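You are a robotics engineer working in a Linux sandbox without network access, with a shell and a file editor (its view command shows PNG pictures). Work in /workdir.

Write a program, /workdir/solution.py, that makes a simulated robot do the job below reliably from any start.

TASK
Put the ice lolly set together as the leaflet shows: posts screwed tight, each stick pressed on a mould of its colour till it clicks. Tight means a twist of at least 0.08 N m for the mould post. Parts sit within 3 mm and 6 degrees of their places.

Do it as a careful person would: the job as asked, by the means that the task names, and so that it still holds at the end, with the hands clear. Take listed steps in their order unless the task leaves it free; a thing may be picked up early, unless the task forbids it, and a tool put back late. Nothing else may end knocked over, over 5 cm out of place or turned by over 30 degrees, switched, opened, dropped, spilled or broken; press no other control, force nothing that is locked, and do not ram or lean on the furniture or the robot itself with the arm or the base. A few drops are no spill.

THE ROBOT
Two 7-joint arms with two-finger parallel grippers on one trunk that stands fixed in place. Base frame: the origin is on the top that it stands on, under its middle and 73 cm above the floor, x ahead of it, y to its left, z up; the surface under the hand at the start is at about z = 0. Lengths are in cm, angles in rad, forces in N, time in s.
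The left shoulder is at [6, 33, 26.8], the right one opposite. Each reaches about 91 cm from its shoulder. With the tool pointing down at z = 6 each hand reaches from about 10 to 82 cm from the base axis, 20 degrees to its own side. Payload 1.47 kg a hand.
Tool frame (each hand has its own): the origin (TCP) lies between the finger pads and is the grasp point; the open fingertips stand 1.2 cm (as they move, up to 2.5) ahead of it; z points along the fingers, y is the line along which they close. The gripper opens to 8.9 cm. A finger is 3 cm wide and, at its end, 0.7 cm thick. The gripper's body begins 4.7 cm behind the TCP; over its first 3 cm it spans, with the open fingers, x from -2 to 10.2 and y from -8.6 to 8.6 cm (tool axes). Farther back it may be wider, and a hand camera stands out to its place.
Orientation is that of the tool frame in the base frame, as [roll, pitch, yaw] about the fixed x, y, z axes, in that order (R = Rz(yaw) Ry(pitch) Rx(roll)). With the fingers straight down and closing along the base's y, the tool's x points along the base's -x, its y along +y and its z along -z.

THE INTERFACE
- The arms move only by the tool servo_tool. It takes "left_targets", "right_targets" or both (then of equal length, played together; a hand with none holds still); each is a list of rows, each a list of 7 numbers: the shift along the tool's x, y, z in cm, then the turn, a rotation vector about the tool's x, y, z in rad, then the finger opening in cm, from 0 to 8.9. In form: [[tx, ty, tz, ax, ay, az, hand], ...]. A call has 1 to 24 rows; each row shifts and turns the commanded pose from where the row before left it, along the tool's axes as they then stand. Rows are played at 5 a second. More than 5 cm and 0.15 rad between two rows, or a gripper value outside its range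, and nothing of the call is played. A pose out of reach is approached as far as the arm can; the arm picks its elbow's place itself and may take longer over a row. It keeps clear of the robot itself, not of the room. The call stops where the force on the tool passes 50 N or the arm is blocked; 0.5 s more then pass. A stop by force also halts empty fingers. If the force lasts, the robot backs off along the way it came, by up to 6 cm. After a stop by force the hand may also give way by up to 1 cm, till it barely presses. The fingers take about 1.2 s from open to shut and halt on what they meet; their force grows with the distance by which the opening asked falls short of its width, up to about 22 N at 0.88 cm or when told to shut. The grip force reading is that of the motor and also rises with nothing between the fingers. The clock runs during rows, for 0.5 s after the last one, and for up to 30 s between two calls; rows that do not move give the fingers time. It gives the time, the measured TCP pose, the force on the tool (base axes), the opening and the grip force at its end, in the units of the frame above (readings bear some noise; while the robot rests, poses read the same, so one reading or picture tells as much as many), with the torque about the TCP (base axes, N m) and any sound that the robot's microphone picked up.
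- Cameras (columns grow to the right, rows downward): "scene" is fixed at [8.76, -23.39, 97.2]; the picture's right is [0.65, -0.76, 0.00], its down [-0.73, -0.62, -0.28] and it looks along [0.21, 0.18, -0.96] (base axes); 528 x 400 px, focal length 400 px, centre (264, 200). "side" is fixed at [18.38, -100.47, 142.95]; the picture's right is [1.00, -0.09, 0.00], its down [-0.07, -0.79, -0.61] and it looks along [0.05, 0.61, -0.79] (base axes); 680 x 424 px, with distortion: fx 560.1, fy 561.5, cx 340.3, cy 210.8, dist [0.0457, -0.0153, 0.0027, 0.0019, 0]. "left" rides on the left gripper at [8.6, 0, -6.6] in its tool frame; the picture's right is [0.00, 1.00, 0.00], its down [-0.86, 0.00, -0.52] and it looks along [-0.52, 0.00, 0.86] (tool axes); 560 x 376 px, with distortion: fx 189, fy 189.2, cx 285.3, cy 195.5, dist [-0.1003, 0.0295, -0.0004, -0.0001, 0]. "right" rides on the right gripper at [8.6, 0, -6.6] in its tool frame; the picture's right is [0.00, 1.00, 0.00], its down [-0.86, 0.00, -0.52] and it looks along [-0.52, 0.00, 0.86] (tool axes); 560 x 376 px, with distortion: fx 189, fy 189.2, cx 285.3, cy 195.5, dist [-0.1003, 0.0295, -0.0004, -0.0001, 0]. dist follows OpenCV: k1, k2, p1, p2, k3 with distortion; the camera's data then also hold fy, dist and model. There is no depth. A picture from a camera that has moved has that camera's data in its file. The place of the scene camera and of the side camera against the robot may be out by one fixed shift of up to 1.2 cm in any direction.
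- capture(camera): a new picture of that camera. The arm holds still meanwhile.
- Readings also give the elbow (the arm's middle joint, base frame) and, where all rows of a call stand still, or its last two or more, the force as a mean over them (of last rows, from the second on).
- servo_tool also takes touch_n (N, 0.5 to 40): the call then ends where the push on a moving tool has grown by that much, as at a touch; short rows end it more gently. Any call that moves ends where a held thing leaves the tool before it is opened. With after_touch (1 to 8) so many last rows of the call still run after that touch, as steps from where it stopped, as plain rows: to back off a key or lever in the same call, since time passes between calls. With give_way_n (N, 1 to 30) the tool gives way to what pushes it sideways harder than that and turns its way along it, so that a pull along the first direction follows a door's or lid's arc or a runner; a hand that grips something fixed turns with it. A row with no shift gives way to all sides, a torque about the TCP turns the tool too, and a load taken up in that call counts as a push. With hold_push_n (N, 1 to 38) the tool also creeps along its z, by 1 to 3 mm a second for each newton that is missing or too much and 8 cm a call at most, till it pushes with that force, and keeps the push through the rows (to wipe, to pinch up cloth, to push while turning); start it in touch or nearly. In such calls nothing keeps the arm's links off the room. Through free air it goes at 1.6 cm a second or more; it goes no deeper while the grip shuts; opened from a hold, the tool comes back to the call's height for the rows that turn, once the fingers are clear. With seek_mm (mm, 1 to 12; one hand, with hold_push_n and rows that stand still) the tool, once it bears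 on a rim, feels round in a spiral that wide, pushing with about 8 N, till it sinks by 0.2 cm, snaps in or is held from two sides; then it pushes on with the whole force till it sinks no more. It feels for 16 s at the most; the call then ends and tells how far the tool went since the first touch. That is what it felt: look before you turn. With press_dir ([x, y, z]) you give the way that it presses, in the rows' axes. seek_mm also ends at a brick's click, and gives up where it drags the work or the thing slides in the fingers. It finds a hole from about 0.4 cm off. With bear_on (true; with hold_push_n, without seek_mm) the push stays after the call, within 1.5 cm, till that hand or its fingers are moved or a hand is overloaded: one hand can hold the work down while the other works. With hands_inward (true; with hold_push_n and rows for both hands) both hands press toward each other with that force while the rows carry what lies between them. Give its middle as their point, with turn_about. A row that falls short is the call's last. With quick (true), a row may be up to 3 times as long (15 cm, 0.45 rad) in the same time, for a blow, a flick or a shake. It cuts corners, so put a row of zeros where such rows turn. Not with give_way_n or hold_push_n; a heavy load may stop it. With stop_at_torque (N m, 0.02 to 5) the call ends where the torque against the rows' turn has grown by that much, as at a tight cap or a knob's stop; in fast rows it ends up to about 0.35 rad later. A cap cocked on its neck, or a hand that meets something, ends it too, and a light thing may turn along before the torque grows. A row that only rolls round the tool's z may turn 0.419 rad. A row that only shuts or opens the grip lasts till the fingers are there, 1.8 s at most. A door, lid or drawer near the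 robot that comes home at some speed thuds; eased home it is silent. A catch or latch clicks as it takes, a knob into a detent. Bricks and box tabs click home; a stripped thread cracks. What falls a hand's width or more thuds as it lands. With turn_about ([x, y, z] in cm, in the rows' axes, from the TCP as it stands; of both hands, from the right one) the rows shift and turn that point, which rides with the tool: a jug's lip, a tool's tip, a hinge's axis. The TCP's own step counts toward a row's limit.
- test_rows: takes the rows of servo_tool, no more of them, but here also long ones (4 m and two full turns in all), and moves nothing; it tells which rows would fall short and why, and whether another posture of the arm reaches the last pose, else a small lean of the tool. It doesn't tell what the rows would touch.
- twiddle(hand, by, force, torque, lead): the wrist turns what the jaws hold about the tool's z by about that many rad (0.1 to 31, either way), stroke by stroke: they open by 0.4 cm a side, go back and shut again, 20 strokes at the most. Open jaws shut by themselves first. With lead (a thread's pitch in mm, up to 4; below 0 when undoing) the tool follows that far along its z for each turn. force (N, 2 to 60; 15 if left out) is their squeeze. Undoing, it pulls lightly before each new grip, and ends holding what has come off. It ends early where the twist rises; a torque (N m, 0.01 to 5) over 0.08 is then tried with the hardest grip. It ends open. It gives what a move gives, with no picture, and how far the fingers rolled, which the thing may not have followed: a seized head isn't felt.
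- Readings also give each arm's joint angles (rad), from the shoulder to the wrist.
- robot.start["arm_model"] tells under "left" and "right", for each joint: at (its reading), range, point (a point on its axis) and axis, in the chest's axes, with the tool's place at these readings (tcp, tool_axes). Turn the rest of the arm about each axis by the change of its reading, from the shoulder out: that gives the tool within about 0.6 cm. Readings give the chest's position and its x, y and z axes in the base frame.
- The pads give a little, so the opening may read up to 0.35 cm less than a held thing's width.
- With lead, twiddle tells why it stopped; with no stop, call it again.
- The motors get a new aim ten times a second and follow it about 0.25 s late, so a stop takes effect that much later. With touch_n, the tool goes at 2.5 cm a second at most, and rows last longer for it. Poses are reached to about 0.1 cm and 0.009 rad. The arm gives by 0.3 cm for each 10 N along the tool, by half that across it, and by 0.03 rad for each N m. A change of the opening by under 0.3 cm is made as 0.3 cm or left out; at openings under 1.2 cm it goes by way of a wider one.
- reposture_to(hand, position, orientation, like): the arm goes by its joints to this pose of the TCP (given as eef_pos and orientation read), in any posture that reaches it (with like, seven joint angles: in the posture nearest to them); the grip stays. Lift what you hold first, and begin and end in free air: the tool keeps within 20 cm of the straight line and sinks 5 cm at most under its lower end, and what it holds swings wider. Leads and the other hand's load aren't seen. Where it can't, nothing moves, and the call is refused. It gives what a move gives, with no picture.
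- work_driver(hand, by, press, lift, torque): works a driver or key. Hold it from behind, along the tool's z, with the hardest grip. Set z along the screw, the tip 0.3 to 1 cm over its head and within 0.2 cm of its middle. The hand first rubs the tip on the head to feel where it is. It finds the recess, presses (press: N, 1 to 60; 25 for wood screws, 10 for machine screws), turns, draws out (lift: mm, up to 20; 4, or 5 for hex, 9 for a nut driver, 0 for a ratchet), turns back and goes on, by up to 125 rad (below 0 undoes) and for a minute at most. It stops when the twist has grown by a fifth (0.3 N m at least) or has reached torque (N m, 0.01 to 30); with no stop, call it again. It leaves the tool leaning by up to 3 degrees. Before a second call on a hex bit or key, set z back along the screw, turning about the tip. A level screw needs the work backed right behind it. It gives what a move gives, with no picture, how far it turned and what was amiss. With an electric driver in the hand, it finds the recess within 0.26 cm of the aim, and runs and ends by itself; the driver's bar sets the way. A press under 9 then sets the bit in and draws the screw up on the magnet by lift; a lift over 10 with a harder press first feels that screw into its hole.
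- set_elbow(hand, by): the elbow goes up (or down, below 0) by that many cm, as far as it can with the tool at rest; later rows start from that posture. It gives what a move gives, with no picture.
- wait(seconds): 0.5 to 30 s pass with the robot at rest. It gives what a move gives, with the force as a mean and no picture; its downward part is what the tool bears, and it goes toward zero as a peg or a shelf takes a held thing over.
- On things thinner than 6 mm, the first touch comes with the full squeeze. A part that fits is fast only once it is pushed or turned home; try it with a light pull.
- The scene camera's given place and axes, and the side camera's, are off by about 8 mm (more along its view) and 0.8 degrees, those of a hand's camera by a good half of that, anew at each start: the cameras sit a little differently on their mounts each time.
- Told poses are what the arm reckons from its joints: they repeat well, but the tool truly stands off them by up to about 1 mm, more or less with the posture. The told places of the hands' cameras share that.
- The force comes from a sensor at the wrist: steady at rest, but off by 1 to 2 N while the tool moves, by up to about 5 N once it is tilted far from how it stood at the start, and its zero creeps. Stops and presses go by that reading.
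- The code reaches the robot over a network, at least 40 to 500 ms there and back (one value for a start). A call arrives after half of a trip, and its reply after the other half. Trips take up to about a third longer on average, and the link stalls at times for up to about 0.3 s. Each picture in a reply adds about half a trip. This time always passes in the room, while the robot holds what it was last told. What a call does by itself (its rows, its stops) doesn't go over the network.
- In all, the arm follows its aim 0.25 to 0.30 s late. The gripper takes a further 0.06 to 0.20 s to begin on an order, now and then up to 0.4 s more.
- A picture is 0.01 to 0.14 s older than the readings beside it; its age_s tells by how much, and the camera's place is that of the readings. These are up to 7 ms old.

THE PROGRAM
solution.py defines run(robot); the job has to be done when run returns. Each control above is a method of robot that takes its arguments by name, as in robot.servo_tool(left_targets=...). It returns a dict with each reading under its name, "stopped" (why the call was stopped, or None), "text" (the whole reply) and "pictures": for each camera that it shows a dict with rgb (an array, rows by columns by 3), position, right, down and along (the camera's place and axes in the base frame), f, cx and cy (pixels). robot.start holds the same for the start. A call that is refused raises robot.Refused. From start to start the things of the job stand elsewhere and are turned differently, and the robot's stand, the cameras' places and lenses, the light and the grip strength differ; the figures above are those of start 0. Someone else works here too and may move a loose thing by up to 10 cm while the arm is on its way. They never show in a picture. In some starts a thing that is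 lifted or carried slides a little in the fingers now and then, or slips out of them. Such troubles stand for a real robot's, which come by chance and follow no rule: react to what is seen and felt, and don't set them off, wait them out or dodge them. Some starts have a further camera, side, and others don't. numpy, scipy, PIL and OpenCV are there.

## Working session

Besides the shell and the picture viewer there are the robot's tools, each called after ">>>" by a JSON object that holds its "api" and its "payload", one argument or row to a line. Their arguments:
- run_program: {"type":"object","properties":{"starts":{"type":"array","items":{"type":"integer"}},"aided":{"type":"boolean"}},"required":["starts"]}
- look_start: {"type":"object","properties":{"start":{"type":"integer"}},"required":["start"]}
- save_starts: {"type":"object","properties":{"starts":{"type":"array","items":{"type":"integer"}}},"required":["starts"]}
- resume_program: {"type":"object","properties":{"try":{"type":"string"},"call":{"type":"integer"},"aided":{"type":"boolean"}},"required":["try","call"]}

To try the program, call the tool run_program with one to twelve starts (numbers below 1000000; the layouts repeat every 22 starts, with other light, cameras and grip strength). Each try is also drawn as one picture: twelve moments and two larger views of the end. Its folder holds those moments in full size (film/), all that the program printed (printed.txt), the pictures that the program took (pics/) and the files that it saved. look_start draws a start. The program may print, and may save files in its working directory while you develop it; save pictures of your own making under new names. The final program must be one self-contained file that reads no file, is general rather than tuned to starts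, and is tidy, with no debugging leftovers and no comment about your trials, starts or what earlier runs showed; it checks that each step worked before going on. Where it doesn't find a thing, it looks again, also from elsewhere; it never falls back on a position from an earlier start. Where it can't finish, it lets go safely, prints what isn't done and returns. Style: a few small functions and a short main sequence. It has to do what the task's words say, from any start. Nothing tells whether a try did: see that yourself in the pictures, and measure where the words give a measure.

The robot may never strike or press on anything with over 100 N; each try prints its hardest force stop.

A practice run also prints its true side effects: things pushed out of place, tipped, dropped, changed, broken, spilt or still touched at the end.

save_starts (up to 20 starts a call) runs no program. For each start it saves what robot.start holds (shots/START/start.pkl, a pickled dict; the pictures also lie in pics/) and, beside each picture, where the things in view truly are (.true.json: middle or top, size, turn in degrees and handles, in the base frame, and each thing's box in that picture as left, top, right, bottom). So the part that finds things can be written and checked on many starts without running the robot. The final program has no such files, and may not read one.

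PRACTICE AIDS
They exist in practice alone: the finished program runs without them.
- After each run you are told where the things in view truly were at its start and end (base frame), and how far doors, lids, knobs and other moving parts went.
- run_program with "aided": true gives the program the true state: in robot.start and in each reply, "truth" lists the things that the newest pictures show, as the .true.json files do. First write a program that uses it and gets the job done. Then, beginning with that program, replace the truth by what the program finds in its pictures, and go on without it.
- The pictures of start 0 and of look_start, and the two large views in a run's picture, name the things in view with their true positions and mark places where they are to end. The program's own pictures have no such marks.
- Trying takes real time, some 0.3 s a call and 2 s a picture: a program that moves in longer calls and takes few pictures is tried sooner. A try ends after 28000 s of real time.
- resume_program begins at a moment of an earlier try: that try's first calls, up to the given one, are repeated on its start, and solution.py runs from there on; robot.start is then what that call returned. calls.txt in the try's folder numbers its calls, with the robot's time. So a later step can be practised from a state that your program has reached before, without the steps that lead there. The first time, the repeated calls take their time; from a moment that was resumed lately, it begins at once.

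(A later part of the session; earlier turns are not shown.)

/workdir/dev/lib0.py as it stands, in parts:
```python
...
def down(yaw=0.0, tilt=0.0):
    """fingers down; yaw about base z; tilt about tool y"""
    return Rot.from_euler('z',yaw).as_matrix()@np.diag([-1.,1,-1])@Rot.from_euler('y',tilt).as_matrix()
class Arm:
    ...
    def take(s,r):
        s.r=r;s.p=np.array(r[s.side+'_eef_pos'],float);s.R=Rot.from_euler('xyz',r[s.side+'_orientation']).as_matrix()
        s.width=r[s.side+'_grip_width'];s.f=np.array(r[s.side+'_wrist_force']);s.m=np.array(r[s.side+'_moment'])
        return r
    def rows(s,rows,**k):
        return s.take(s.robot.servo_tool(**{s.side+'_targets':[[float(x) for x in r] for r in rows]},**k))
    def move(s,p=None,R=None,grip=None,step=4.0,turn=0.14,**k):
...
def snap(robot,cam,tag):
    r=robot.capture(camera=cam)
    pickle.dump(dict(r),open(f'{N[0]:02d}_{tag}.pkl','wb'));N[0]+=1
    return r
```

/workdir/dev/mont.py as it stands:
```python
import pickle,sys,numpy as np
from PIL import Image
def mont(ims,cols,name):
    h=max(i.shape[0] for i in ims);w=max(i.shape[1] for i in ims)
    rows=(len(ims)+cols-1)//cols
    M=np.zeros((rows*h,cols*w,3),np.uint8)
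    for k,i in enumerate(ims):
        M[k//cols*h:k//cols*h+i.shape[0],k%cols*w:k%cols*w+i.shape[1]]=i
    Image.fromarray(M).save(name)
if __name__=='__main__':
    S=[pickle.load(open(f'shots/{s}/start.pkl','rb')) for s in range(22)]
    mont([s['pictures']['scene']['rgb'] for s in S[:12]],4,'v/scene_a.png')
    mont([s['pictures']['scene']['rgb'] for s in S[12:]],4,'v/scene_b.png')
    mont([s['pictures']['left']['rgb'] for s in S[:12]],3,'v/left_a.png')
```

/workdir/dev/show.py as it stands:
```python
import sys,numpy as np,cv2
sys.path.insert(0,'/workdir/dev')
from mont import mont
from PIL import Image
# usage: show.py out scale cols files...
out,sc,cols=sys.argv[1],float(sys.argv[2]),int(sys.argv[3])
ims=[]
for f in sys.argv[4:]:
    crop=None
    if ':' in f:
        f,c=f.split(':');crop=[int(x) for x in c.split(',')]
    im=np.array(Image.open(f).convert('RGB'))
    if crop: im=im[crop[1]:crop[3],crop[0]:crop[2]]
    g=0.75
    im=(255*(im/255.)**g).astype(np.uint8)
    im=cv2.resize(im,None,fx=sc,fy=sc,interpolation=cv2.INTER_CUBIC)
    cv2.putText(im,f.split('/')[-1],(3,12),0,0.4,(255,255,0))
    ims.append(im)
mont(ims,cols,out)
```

View /workdir/v/a.png

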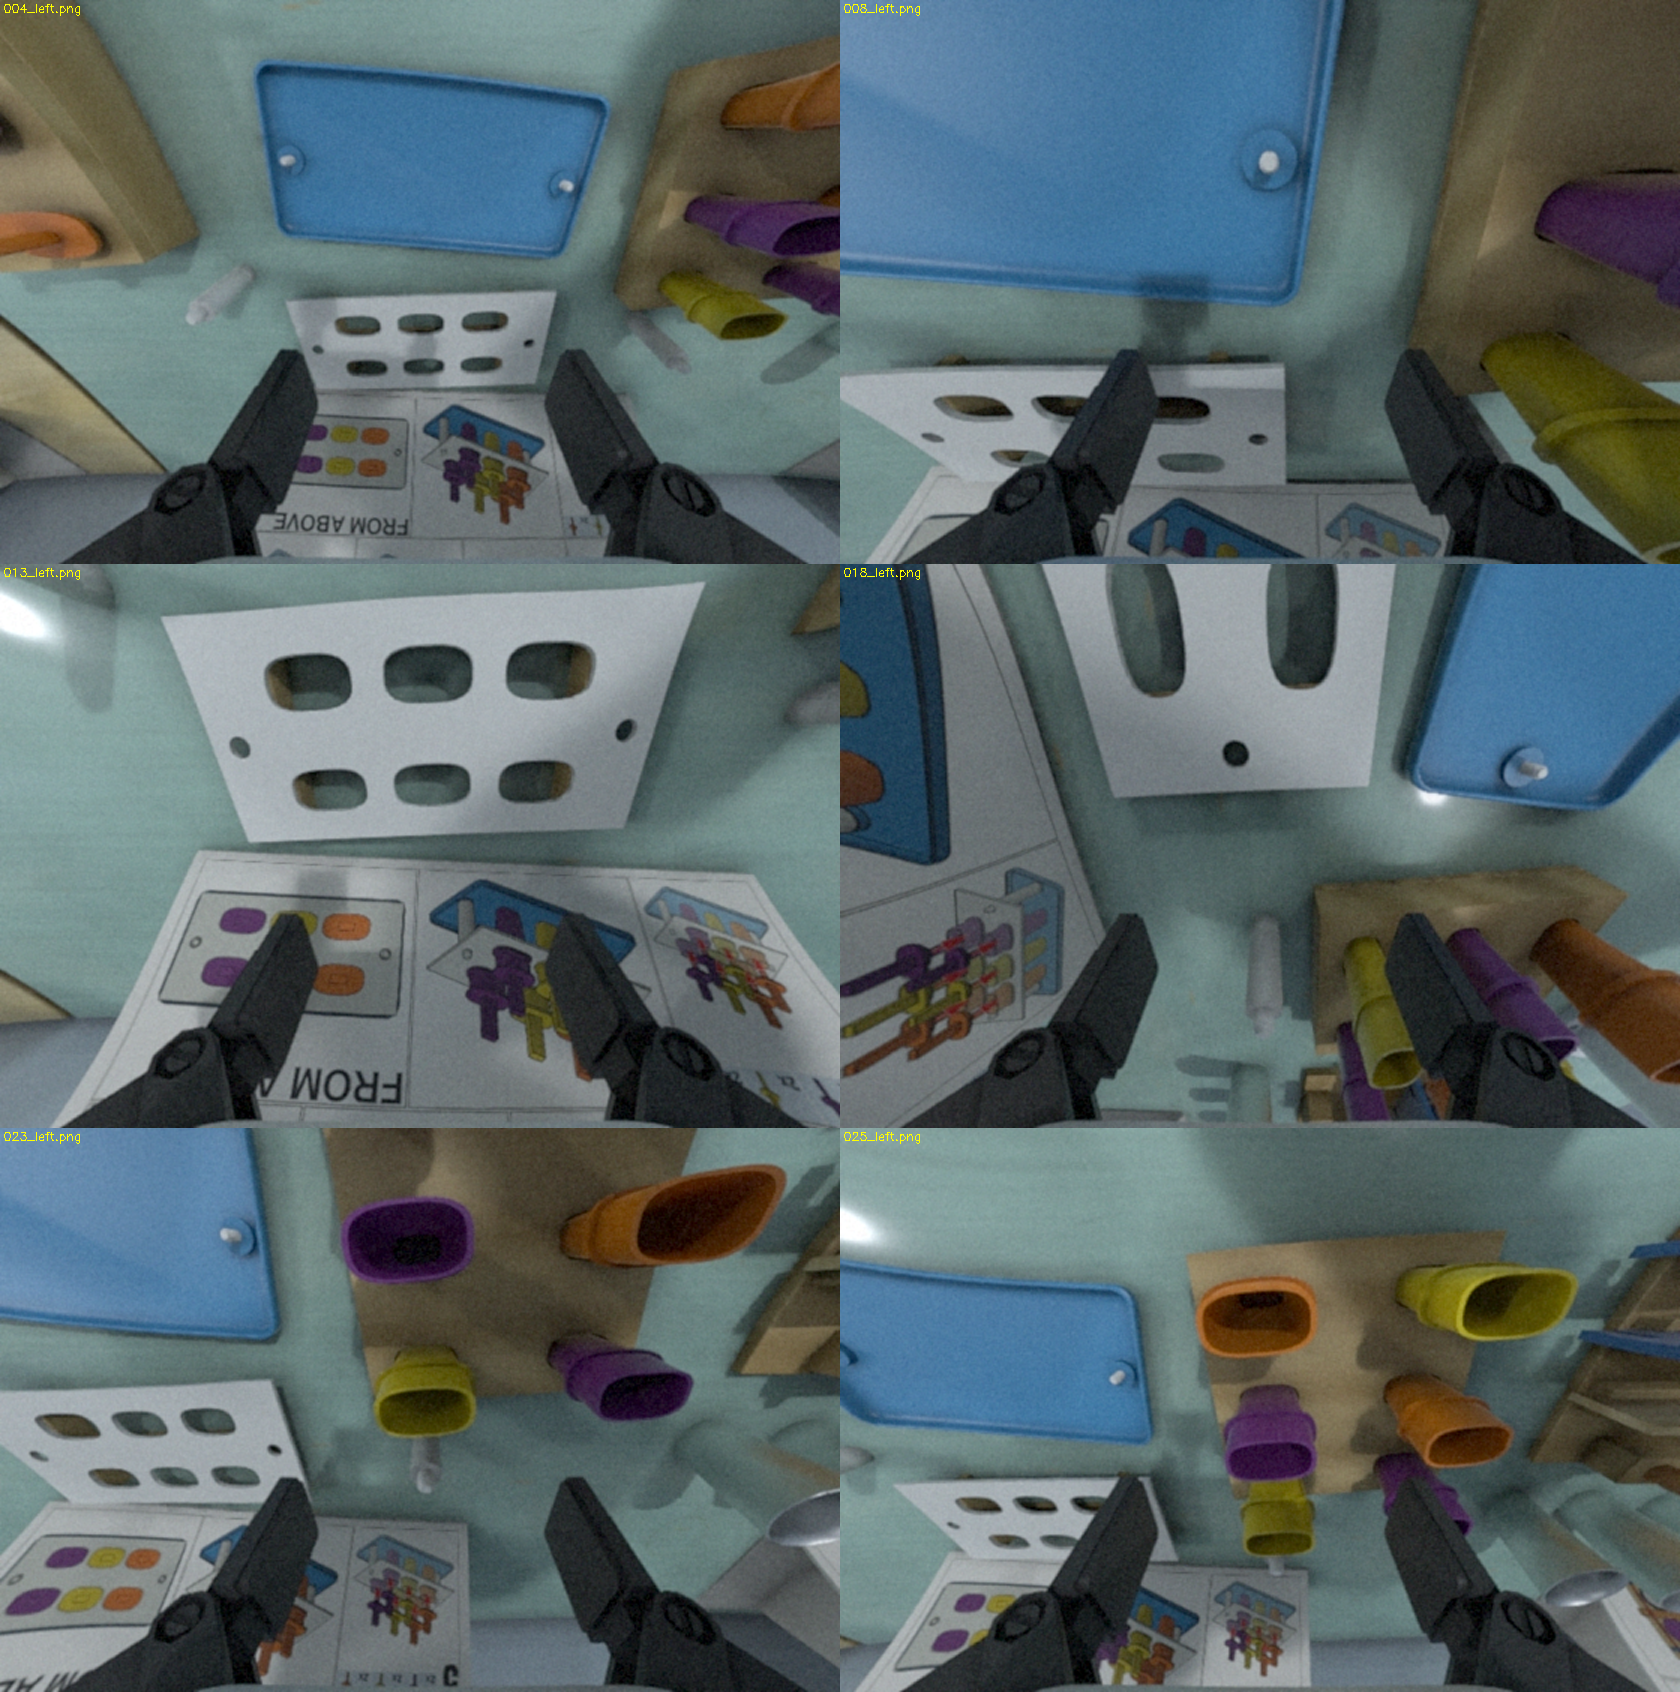

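View /workdir/v/b.png

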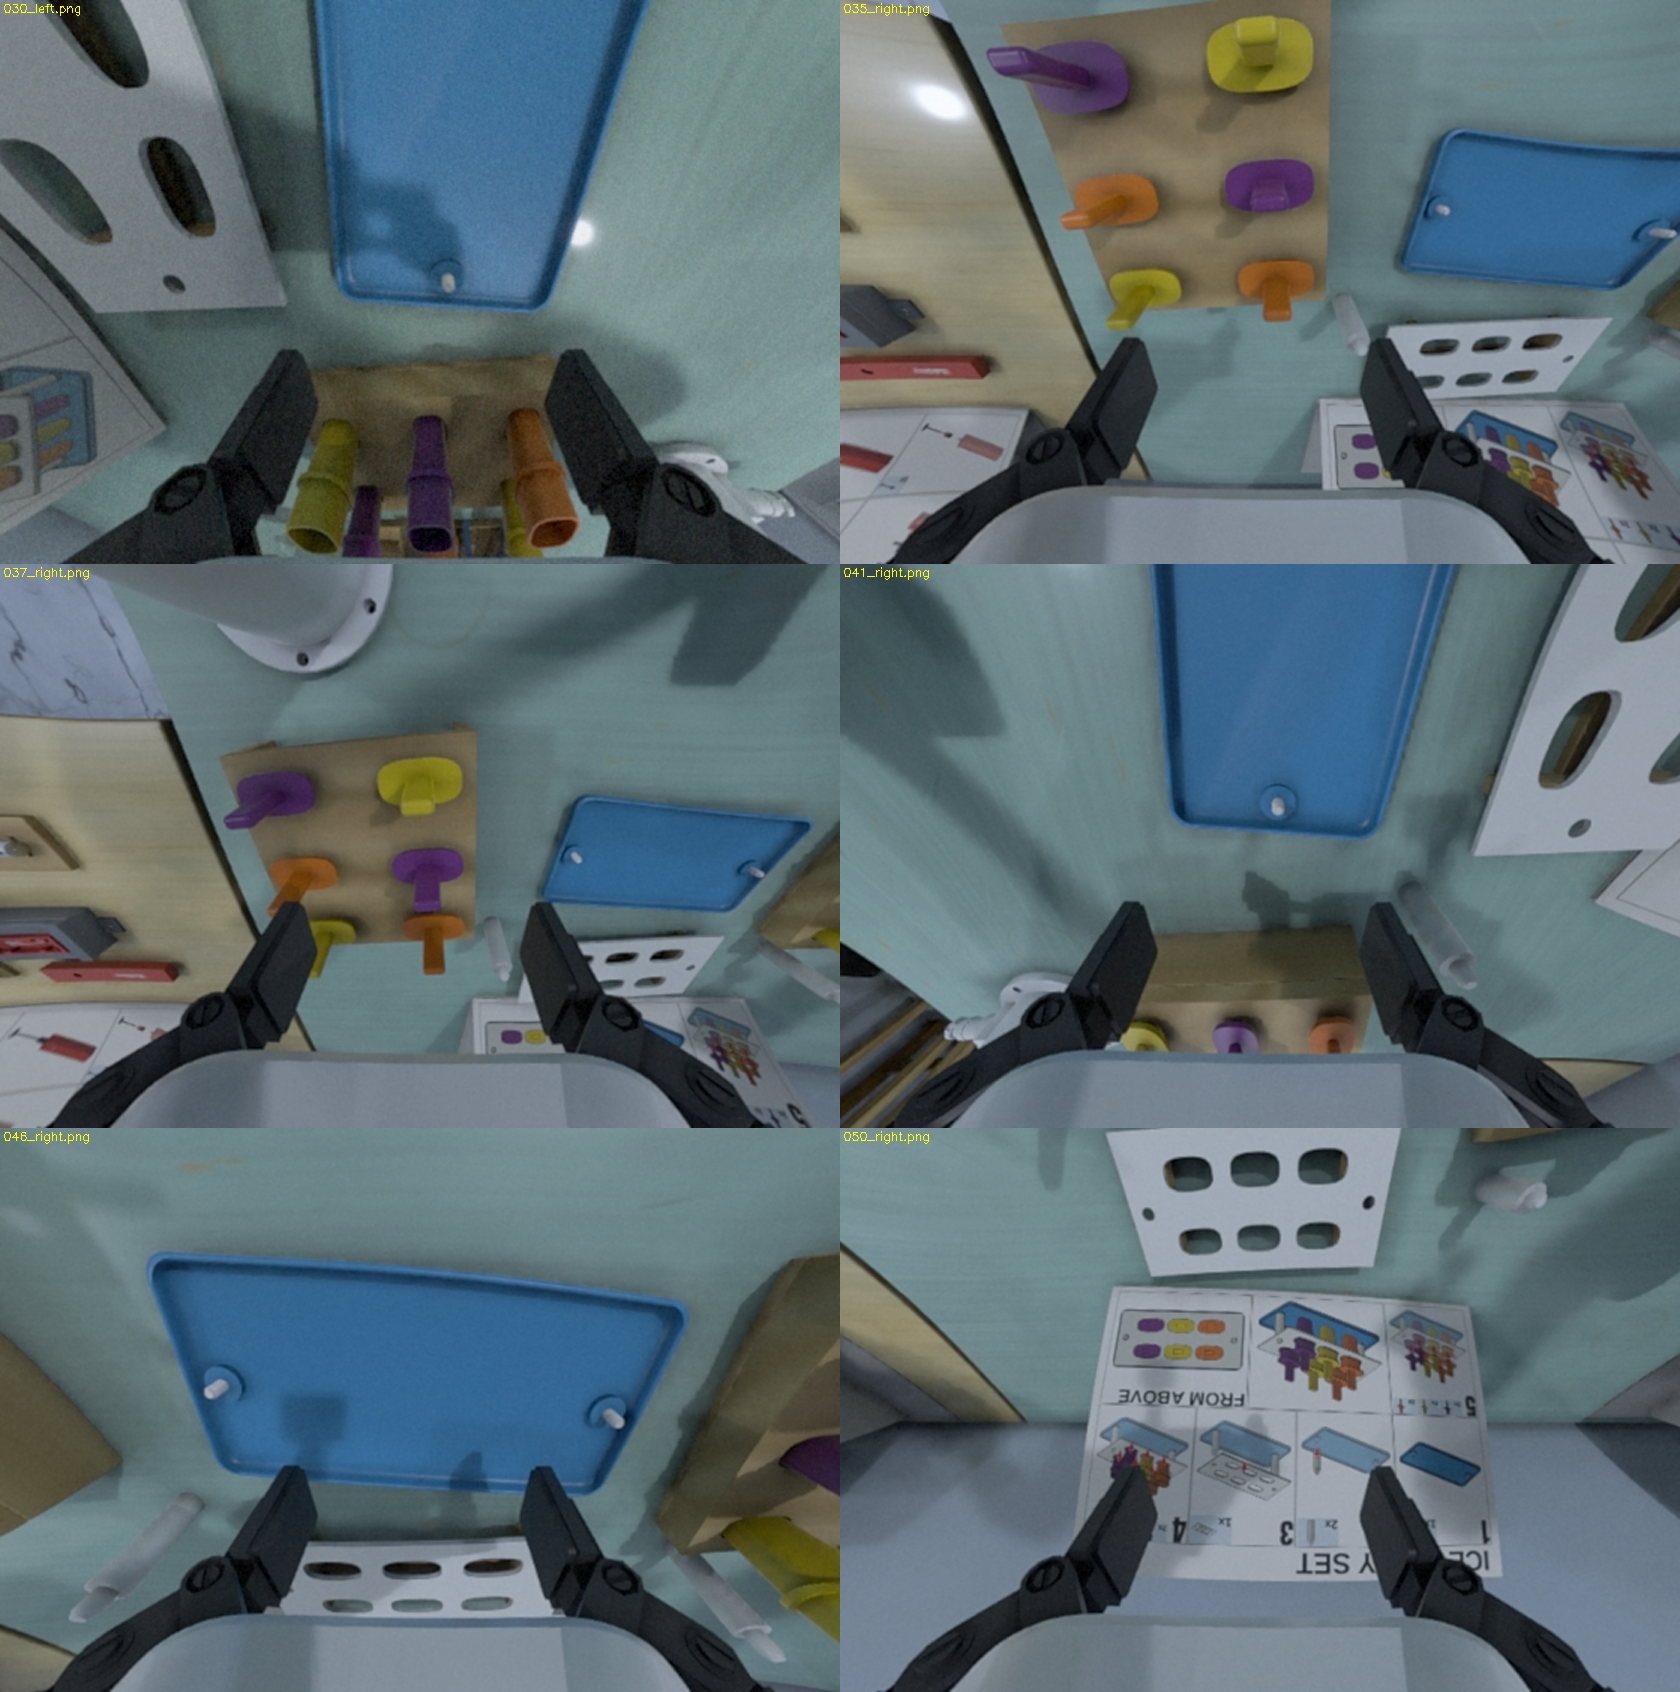

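```bash
cd /workdir; cat > dev/cam0.py <<'E'
import numpy as np, cv2, pickle
from scipy.spatial.transform import Rotation as Rot
from scipy.optimize import least_squares
class View:
    def __init__(s,pic,fix=np.zeros(6)):
        s.pic=pic;s.rgb=pic['rgb']
        R=np.array([pic['right'],pic['down'],pic['along']],float).T
        u,_,vt=np.linalg.svd(R);s.R0=u@vt;s.t0=np.array(pic['position'],float)
        s.f=np.array([pic['f'],pic.get('fy',pic['f'])]);s.c=np.array([pic['cx'],pic['cy']])
        s.dist=np.array(pic.get('dist',np.zeros(5)),float);s.setfix(fix)
    def setfix(s,fix):
        s.R=s.R0@Rot.from_rotvec(fix[3:6]).as_matrix();s.t=s.t0+s.R0@fix[:3]
        s.ex=fix[6:] if len(fix)>6 else np.zeros(4)
    def project(s,P):
        q=(np.asarray(P)-s.t)@s.R;z=np.maximum(q[...,2],1e-3);x=q[...,0]/z;y=q[...,1]/z
        k1,k2,p1,p2,k3=s.dist;k1=k1+s.ex[3];r2=x*x+y*y;g=1+r2*(k1+r2*(k2+r2*k3))
        return np.stack([x*g+2*p1*x*y+p2*(r2+2*x*x),y*g+p1*(r2+2*y*y)+2*p2*x*y],-1)*s.f*(1+s.ex[0])+s.c+s.ex[1:3]
    def rectify(s,o,ex,ey,w,h,ppc):
        a,b=np.meshgrid((np.arange(int(w*ppc))+.5)/ppc-w/2,(np.arange(int(h*ppc))+.5)/ppc-h/2)
        uv=s.project(np.array(o)+a[...,None]*np.array(ex)+b[...,None]*np.array(ey)).astype(np.float32)
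        return cv2.remap(s.rgb,uv[...,0],uv[...,1],cv2.INTER_CUBIC)
def load(f,fix=np.zeros(6)):
    r=pickle.load(open(f,'rb'));return View(list(r['pictures'].values())[0],fix)
def grid(im,ppc,step=1):
    im=(255*(im/255.)**0.7).astype(np.uint8);h,w=im.shape[:2];o=im.copy()
    for k in range(-40,41):
        x=int(round(w/2+k*step*ppc));y=int(round(h/2+k*step*ppc))
        c=(255,0,0) if k==0 else (255,255,0)
        cv2.line(o,(x,0),(x,h),c);cv2.line(o,(0,y),(w,y),c)
    return cv2.addWeighted(im,0.7,o,0.3,0)
E
cat > dev/t1.py <<'E'
from cam0 import *
from mont import mont
D='runs/003_start0/'
def ax(deg):
    a=np.radians(deg);return np.array([np.cos(a),np.sin(a),0]),np.array([np.sin(a),-np.cos(a),0])
ims=[]
ims.append(grid(load(D+'02_deck.pkl').rectify([42.8,-1.5,2.4],*ax(-88),26,14,40),40))
ims.append(grid(load(D+'10_deckside.pkl').rectify([27.8,-.9,1.0],*ax(-95),26,14,40),40))
mont(ims,1,'v/a.png')
E
PYTHONPATH=dev python3 dev/t1.py
```

```text
Traceback (most recent call last):
  File "/workdir/dev/t1.py", line 1, in <module>
    from cam0 import *
  File "/workdir/dev/cam0.py", line 1, in <module>
    import numpy as np, cv2, pickle
ModuleNotFoundError: No module named 'cv2'
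```

View /workdir/v/a.png

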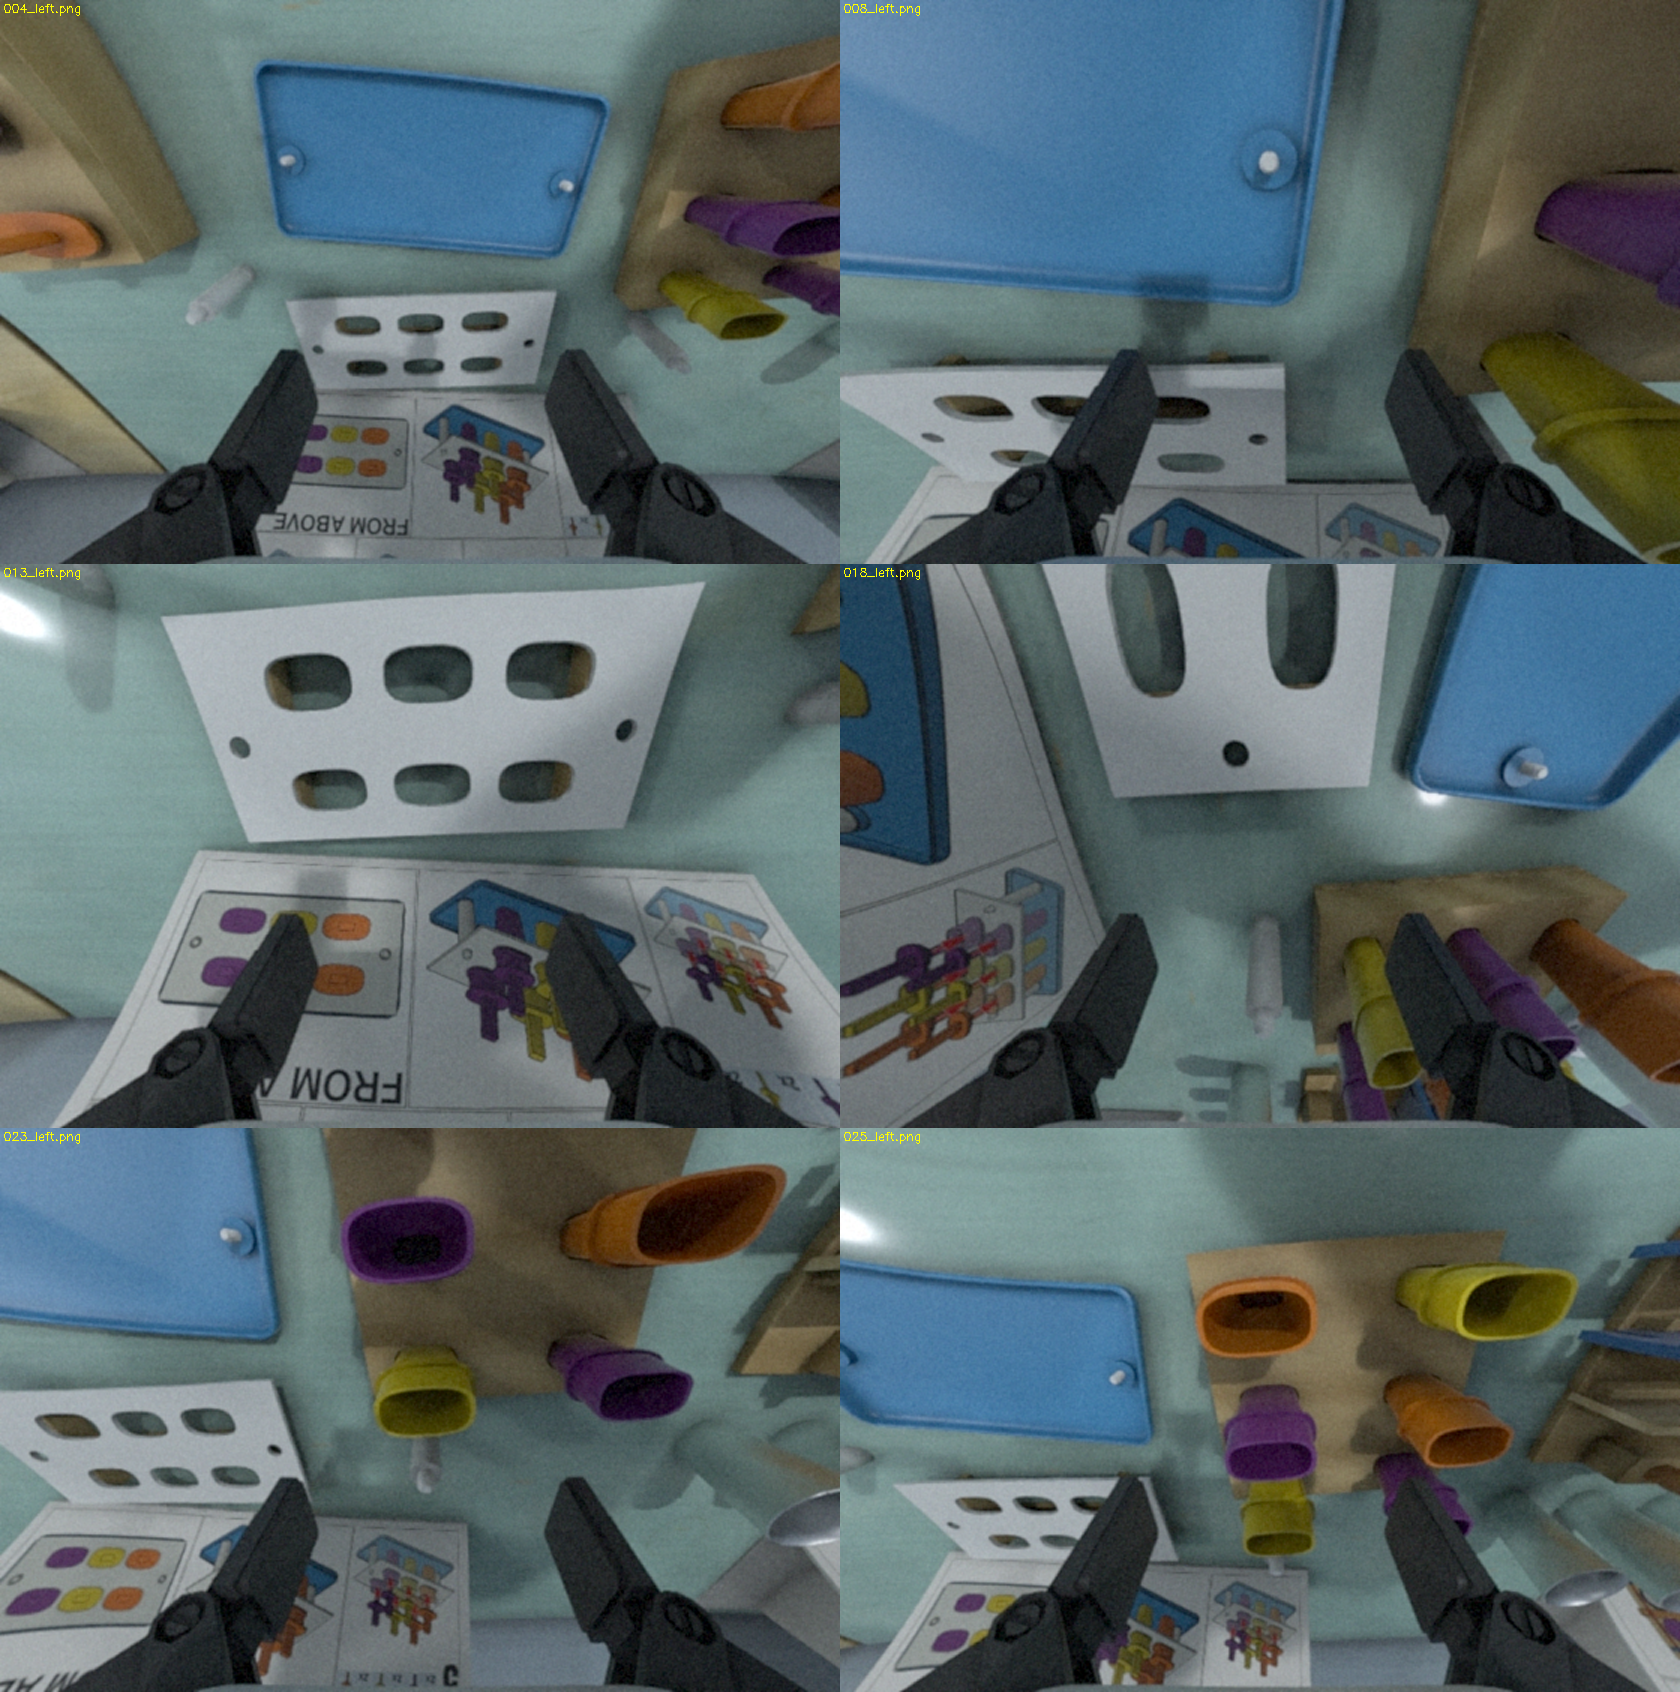

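```bash
cd /workdir; echo $PYTHONPATH; python3 dev/t1.py
```

```text
(no output)
```

View /workdir/v/a.png

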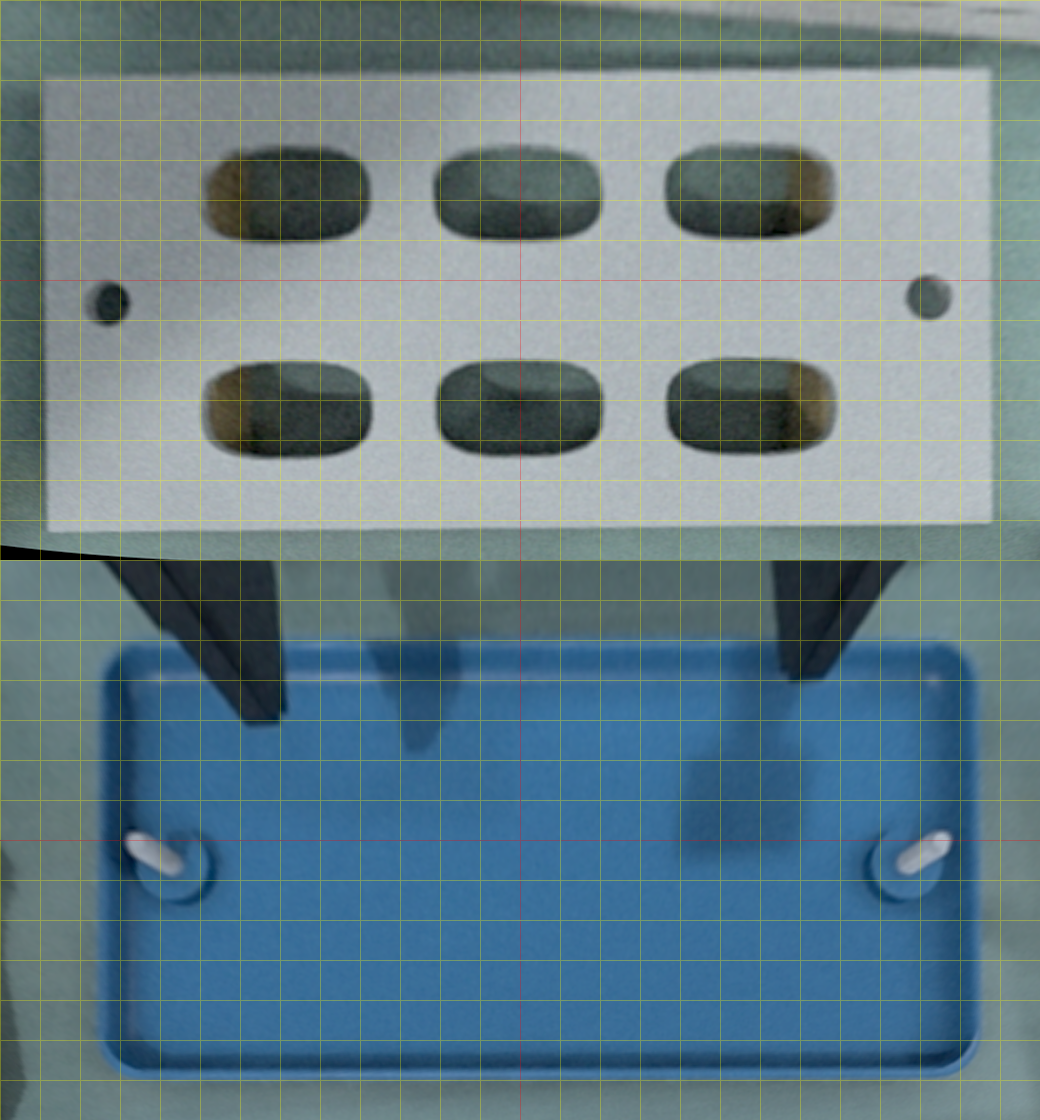

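```bash
cd /workdir; cat >> dev/lib0.py <<'E'
def brief(r,side):
    keep=[l for l in r['text'].split('\n') if not l.startswith(('left_','right_','chest','left joints','right joints')) ]
    print('   >>',side,r[side+'_eef_pos'],r[side+'_orientation'],'w',r[side+'_grip_width'],'ff',r[side+'_finger_force'],'f',r[side+'_wrist_force'],'m',r[side+'_moment'],'|',' / '.join(keep))
def tr(robot,*names,cam='scene'):
    r=robot.capture(camera=cam)
    for t in r['truth']:
        if t['name'] in names: print('   T',{k:v for k,v in t.items() if k!='size'})
    return r
def ax(deg):
    a=np.radians(deg);return np.array([np.cos(a),np.sin(a),0]),np.array([-np.sin(a),np.cos(a),0])
E
cat > dev/e2.py <<'E'
def run(robot):
    L=Arm(robot,'left');R=Arm(robot,'right')
    R.move([30,-35,30],down())
    for i in range(2): brief(R.rows([[0,0,0,0,0,0,8.9]]),'right')
    for i in range(3): R.move([30,-35,30],down())
    for i in range(3): brief(R.rows([[0.03,0,0,0,0,0,8.9]]),'right')
    for i in range(3): brief(R.rows([[0,0.1,0,0,0,0,8.9]]),'right')
    for i in range(3): brief(R.rows([[0,0,0.5,0,0,0,8.9]]),'right')
    L.move([41.3,19.8,16],down(),grip=4)
    snap(robot,'left','pre')
    L.move([41.3,19.8,6.5],down())
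    L.move([41.3,19.8,6.5],down())
    snap(robot,'left','pre2')
    L.grip=0;brief(L.rows([[0,0,0,0,0,0,0]]),'left')
    g=L.p.copy()
    L.move([g[0],g[1],18])
    snap(robot,'left','held')
    u,v=ax(-95);s=np.array([27.8,-.9,0])-9.9*u
    L.move([s[0],s[1],18],down())
    L.move([s[0],s[1],g[2]+2.6],down())
    L.move([s[0],s[1],g[2]+2.6],down())
    snap(robot,'left','over')
    tr(robot,'mould post','mould base')
    brief(L.rows([[0,0,0.2,0,0,0,0]]*12,touch_n=3),'left')
    snap(robot,'left','touch')
    tr(robot,'mould post','mould base')
    brief(L.rows([[0,0,0,0,0,0,0]]*4,hold_push_n=8,seek_mm=4),'left')
    snap(robot,'left','seek')
    tr(robot,'mould post','mould base')
    r=L.take(robot.twiddle(hand='left',by=6.3,lead=1.0,torque=0.12));brief(r,'left')
    snap(robot,'left','tw')
    tr(robot,'mould post','mould base')
    r=L.take(robot.twiddle(hand='left',by=31,lead=1.0,torque=0.12));brief(r,'left')
    snap(robot,'left','tw')
    tr(robot,'mould post','mould base')
E
cat dev/lib0.py dev/e2.py > solution.py
```

```text
(no output)
```

>>> {"api": "run_program", "payload": {
  "starts": [0],
  "aided": true
}}

```text
start 0: the program ran to its end; ended at 74 s after 40 calls; force stops 0; side effects: none; picture: runs/004_start0/film.png
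truly, at the start (base frame, cm): mould base middle [27.8, -0.9, 1.0], turned -95.0 degrees; mould deck middle [42.8, -1.5, 2.2], turned -88.0 degrees; lolly mould middle [23.6, 18.7, 4.8], turned -85.0 degrees; lolly mould middle [28.8, 28.2, 4.8], turned -85.0 degrees; lolly mould middle [22.8, 27.7, 4.8], turned -85.0 degrees; lolly mould middle [35.5, 19.7, 4.8], turned -85.0 degrees; lolly mould middle [34.8, 28.7, 4.8], turned -85.0 degrees; lolly mould middle [29.6, 19.2, 4.8], turned -85.0 degrees; mould post middle [41.3, 19.8, 3.7], turned 81.0 degrees; mould post middle [36.2, -17.5, 3.7], turned 120.0 degrees; lolly stick middle [30.4, -24.1, 5.9], turned -86.0 degrees; lolly stick middle [25.1, -33.6, 5.9], turned -86.0 degrees; lolly stick middle [31.0, -33.1, 5.9], turned -86.0 degrees; lolly stick middle [18.4, -25.0, 5.9], turned -86.0 degrees; lolly stick middle [19.1, -34.0, 5.9], turned -86.0 degrees; lolly stick middle [24.4, -24.6, 5.9], turned -86.0 degrees
truly, at the end (base frame, cm): mould base middle [28.1, -1.5, 1.0], turned -94.0 degrees; mould deck middle [42.8, -1.5, 2.2], turned -88.0 degrees; lolly mould middle [23.6, 18.7, 4.8], turned -85.0 degrees; lolly mould middle [28.8, 28.2, 4.8], turned -85.0 degrees; lolly mould middle [22.8, 27.7, 4.8], turned -85.0 degrees; lolly mould middle [35.5, 19.7, 4.8], turned -85.0 degrees; lolly mould middle [34.8, 28.7, 4.8], turned -85.0 degrees; lolly mould middle [29.6, 19.2, 4.8], turned -85.0 degrees; mould post middle [18.6, 13.5, 1.0], turned -81.0 degrees; mould post middle [36.2, -17.5, 3.7], turned 120.0 degrees; lolly stick middle [30.4, -24.1, 5.9], turned -86.0 degrees; lolly stick middle [25.1, -33.6, 5.9], turned -86.0 degrees; lolly stick middle [31.0, -33.1, 5.9], turned -86.0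 degrees; lolly stick middle [18.4, -25.0, 5.9], turned -86.0 degrees; lolly stick middle [19.1, -34.0, 5.9], turned -86.0 degrees; lolly stick middle [24.4, -24.6, 5.9], turned -86.0 degrees
se is now the measured one
left move [28.66  8.96  9.02] -> [28.66  8.98  9.01] ang err [-0.001 -0.002  0.004] w 0.0 f [-0.2 -0.2  0.2] m [ 0.04 -0.04  0.01] t 28.5 None
   T {'name': 'mould base', 'centre': [27.8, -0.9, 1.0], 'yaw': -95.0, 'tilt': 0, 'foot_top_z': [0.0, 1.9]}
   T {'name': 'mould post', 'centre': [20.1, 9.2, 1.5], 'yaw': 96.0, 'tilt': 104, 'foot_top_z': [-0.4, 3.4]}
   T {'name': 'mould post', 'centre': [36.2, -17.5, 3.7], 'yaw': 120.0, 'tilt': 0, 'foot_top_z': [0.0, 7.4]}
   >> left [28.71, 8.96, 6.56] [-3.14, -0.002, -3.138] w 0.0 ff 15.7 f [-0.1, 0.0, 0.5] m [0.01, -0.03, 0.01] | t: 32.6
   T {'name': 'mould base', 'centre': [27.8, -0.9, 1.0], 'yaw': -95.0, 'tilt': 0, 'foot_top_z': [0.0, 1.9]}
   T {'name': 'mould post', 'centre': [20.1, 9.2, 1.5], 'yaw': 96.0, 'tilt': 104, 'foot_top_z': [-0.4, 3.4]}
   T {'name': 'mould post', 'centre': [36.2, -17.5, 3.7], 'yaw': 120.0, 'tilt': 0, 'foot_top_z': [0.0, 7.4]}
   >> left [28.68, 8.99, 4.34] [-3.137, 0.005, 3.124] w 0.0 ff 15.8 f [-2.8, -1.4, 9.6] m [-0.04, 0.05, 0.02] | t: 52.2 / the left tool went since the first touch: [-0.07, 0.07, -0.02]
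   T {'name': 'mould base', 'centre': [28.1, -1.0, 0.9], 'yaw': -94.0, 'tilt': 0, 'foot_top_z': [0.0, 1.9]}
   T {'name': 'mould post', 'centre': [18.6, 13.5, 1.0], 'yaw': -81.0, 'tilt': 90, 'foot_top_z': [-0.2, 2.2]}
   T {'name': 'mould post', 'centre': [36.2, -17.5, 3.7], 'yaw': 120.0, 'tilt': 0, 'foot_top_z': [0.0, 7.4]}
   >> left [28.53, 9.02, 4.37] [3.14, -0.004, -3.142] w 0.0 ff 15.8 f [-0.5, 0.2, 0.8] m [0.02, -0.03, 0.0] | t: 55.4 / fingers rolled: 0.0 / strokes: 0 / stopped: the jaws are shut, and hold nothing
   T {'name': 'mould base', 'centre': [28.0, -0.9, 1.0], 'yaw': -93.0, 'tilt': 0, 'foot_top_z': [0.0, 1.9]}
   T {'name': 'mould post', 'centre': [18.6, 13.5, 1.0], 'yaw': -81.0, 'tilt': 90, 'foot_top_z': [-0.2, 2.2]}
   T {'name': 'mould post', 'centre': [36.2, -17.5, 3.7], 'yaw': 120.0, 'tilt': 0, 'foot_top_z': [0.0, 7.4]}
   >> left [28.41, 9.06, 4.43] [3.138, -0.003, -0.005] w 0.0 ff 17.7 f [-0.1, 0.2, 0.1] m [-0.02, -0.02, 0.01] | t: 72.8 / fingers rolled: 0.0 / strokes: 0 / stopped: the grip shut on nothing
   T {'name': 'mould base', 'centre': [28.1, -1.5, 1.0], 'yaw': -94.0, 'tilt': 0, 'foot_top_z': [0.0, 1.9]}
   T {'name': 'mould post', 'centre': [18.6, 13.5, 1.0], 'yaw': -81.0, 'tilt': 90, 'foot_top_z': [-0.2, 2.2]}
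   T {'name': 'mould post', 'centre': [36.2, -17.5, 3.7], 'yaw': 120.0, 'tilt': 0, 'foot_top_z': [0.0, 7.4]}
```

```bash
cd /workdir; cut -c1-300 runs/004_start0/printed.txt | head -28; P=runs/004_start0/pics; ls $P/*left.png; python3 dev/show.py v/a.png 1 3 $(ls $P/*left.png | sed -n 2,4p)
```

```text
right move [ 30. -35.  30.] -> [ 29.93 -35.    29.94] ang err [0.002 0.004 0.002] w 8.88 f [0.  0.2 0.1] m [-0.04  0.    0.  ] t 1.5 None
   >> right [29.95, -34.99, 29.97] [-3.141, 0.0, -3.14] w 8.88 ff 0.1 f [0.1, 0.2, 0.0] m [-0.04, 0.01, 0.0] | t: 2.5
   >> right [29.95, -34.99, 29.96] [-3.141, 0.0, -3.14] w 8.88 ff 0.1 f [0.2, 0.0, 0.1] m [-0.02, 0.03, 0.0] | t: 3.6
right move [ 30. -35.  30.] -> [ 30.02 -35.05  30.07] ang err [-0.001  0.     0.002] w 8.88 f [0.  0.1 0. ] m [-0.02  0.   -0.01] t 4.6 None
right move [ 30. -35.  30.] -> [ 29.96 -34.97  29.95] ang err [-0.002  0.     0.002] w 8.88 f [ 0.2 -0.1  0.1] m [0.01 0.02 0.  ] t 5.6 None
right move [ 30. -35.  30.] -> [ 29.96 -34.97  29.96] ang err [ 0.001  0.    -0.007] w 8.88 f [0.  0.1 0.1] m [-0.02 -0.01  0.  ] t 6.7 None
   >> right [29.96, -34.97, 29.96] [3.141, 0.0, 3.135] w 8.88 ff 0.0 f [-0.1, -0.1, 0.0] m [0.01, -0.02, 0.0] | t: 7.7
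   >> right [29.96, -34.97, 29.96] [3.141, 0.0, 3.135] w 8.88 ff 0.0 f [0.3, 0.0, 0.1] m [0.0, 0.04, -0.01] | t: 8.7
   >> right [29.96, -34.97, 29.96] [3.141, 0.0, 3.135] w 8.88 ff 0.0 f [0.1, 0.0, 0.1] m [-0.01, 0.01, 0.0] | t: 9.7
   >> right [29.89, -34.91, 30.07] [3.141, 0.0, 3.135] w 8.88 ff 0.0 f [0.2, 0.1, 0.0] m [-0.01, 0.02, 0.0] | t: 10.8
   >> right [29.99, -34.84, 30.05] [3.141, 0.0, 3.135] w 8.88 ff 0.0 f [0.2, 0.0, -0.1] m [-0.01, 0.02, 0.0] | t: 11.8
   >> right [29.98, -34.66, 30.04] [-3.14, 0.0, 3.135] w 8.88 ff 0.0 f [0.2, -0.2, -0.1] m [0.02, 0.02, 0.01] | t: 12.8
   >> right [29.94, -34.66, 29.51] [3.141, 0.0, 3.135] w 8.88 ff 0.1 f [0.0, 0.0, 0.1] m [0.01, 0.0, 0.0] | t: 13.8
   >> right [29.97, -34.65, 29.03] [-3.14, 0.0, 3.135] w 8.88 ff 0.1 f [0.3, -0.2, 0.2] m [0.03, 0.05, 0.0] | t: 14.8
   >> right [29.98, -34.66, 28.49] [3.141, 0.0, 3.135] w 8.88 ff 0.0 f [0.0, 0.1, 0.1] m [-0.03, 0.01, 0.0] | t: 15.9
left move [41.3 19.8 16. ] -> [41.29 19.81 16.03] ang err [ 0.002 -0.004 -0.002] w 3.96 f [-0.2  0.1  0.2] m [-0.01 -0.04  0.  ] t 17.7 None
left move [41.3 19.8  6.5] -> [41.43 19.73  6.47] ang err [ 0.002  0.    -0.002] w 3.96 f [0.2 0.3 0. ] m [-0.05  0.01  0.01] t 19.6 None
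left move [41.3 19.8  6.5] -> [41.23 19.79  6.41] ang err [-0.005  0.005 -0.002] w 3.96 f [-0.2  0.3  0.1] m [-0.03 -0.02  0.01] t 20.6 None
   >> left [41.26, 19.8, 6.42] [-3.136, 0.007, 3.141] w 1.88 ff 22.4 f [-0.1, -0.1, 0.0] m [0.03, -0.03, 0.0] | t: 22.6
left move [41.26 19.8  18.  ] -> [41.23 19.77 18.08] ang err [0. 0. 0.] w 1.88 f [-0.5  0.  -0.1] m [ 0.01 -0.09  0.01] t 24.1 None
left move [28.66  8.96 18.  ] -> [28.63  8.93 18.04] ang err [-0.001  0.     0.004] w 1.32 f [-0.1 -0.3 -0.2] m [ 0.05  0.   -0.01] t 26.3 None
left move [28.66  8.96  9.02] -> [28.65  8.99 17.69] ang err [-0.001 -0.002  0.004] w 0.0 f [-0.2 -0.2  0. ] m [ 0.04 -0.03  0.01] t 27.1 stopped in row 1 (left hand): the held thing left the tool; the commanded pose is now the measured one
left move [28.66  8.96  9.02] -> [28.66  8.98  9.01] ang err [-0.001 -0.002  0.004] w 0.0 f [-0.2 -0.2  0.2] m [ 0.04 -0.04  0.01] t 28.5 None
   T {'name': 'mould base', 'centre': [27.8, -0.9, 1.0], 'yaw': -95.0, 'tilt': 0, 'foot_top_z': [0.0, 1.9]}
   T {'name': 'mould post', 'centre': [20.1, 9.2, 1.5], 'yaw': 96.0, 'tilt': 104, 'foot_top_z': [-0.4, 3.4]}
   T {'name': 'mould post', 'centre': [36.2, -17.5, 3.7], 'yaw': 120.0, 'tilt': 0, 'foot_top_z': [0.0, 7.4]}
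   >> left [28.71, 8.96, 6.56] [-3.14, -0.002, -3.138] w 0.0 ff 15.7 f [-0.1, 0.0, 0.5] m [0.01, -0.03, 0.01] | t: 32.6
   T {'name': 'mould base', 'centre': [27.8, -0.9, 1.0], 'yaw': -95.0, 'tilt': 0, 'foot_top_z': [0.0, 1.9]}
runs/004_start0/pics/000_left.png
runs/004_start0/pics/020_left.png
runs/004_start0/pics/023_left.png
runs/004_start0/pics/027_left.png
runs/004_start0/pics/032_left.png
runs/004_start0/pics/035_left.png
runs/004_start0/pics/039_left.png
runs/004_start0/pics/042_left.png
runs/004_start0/pics/046_left.png
```

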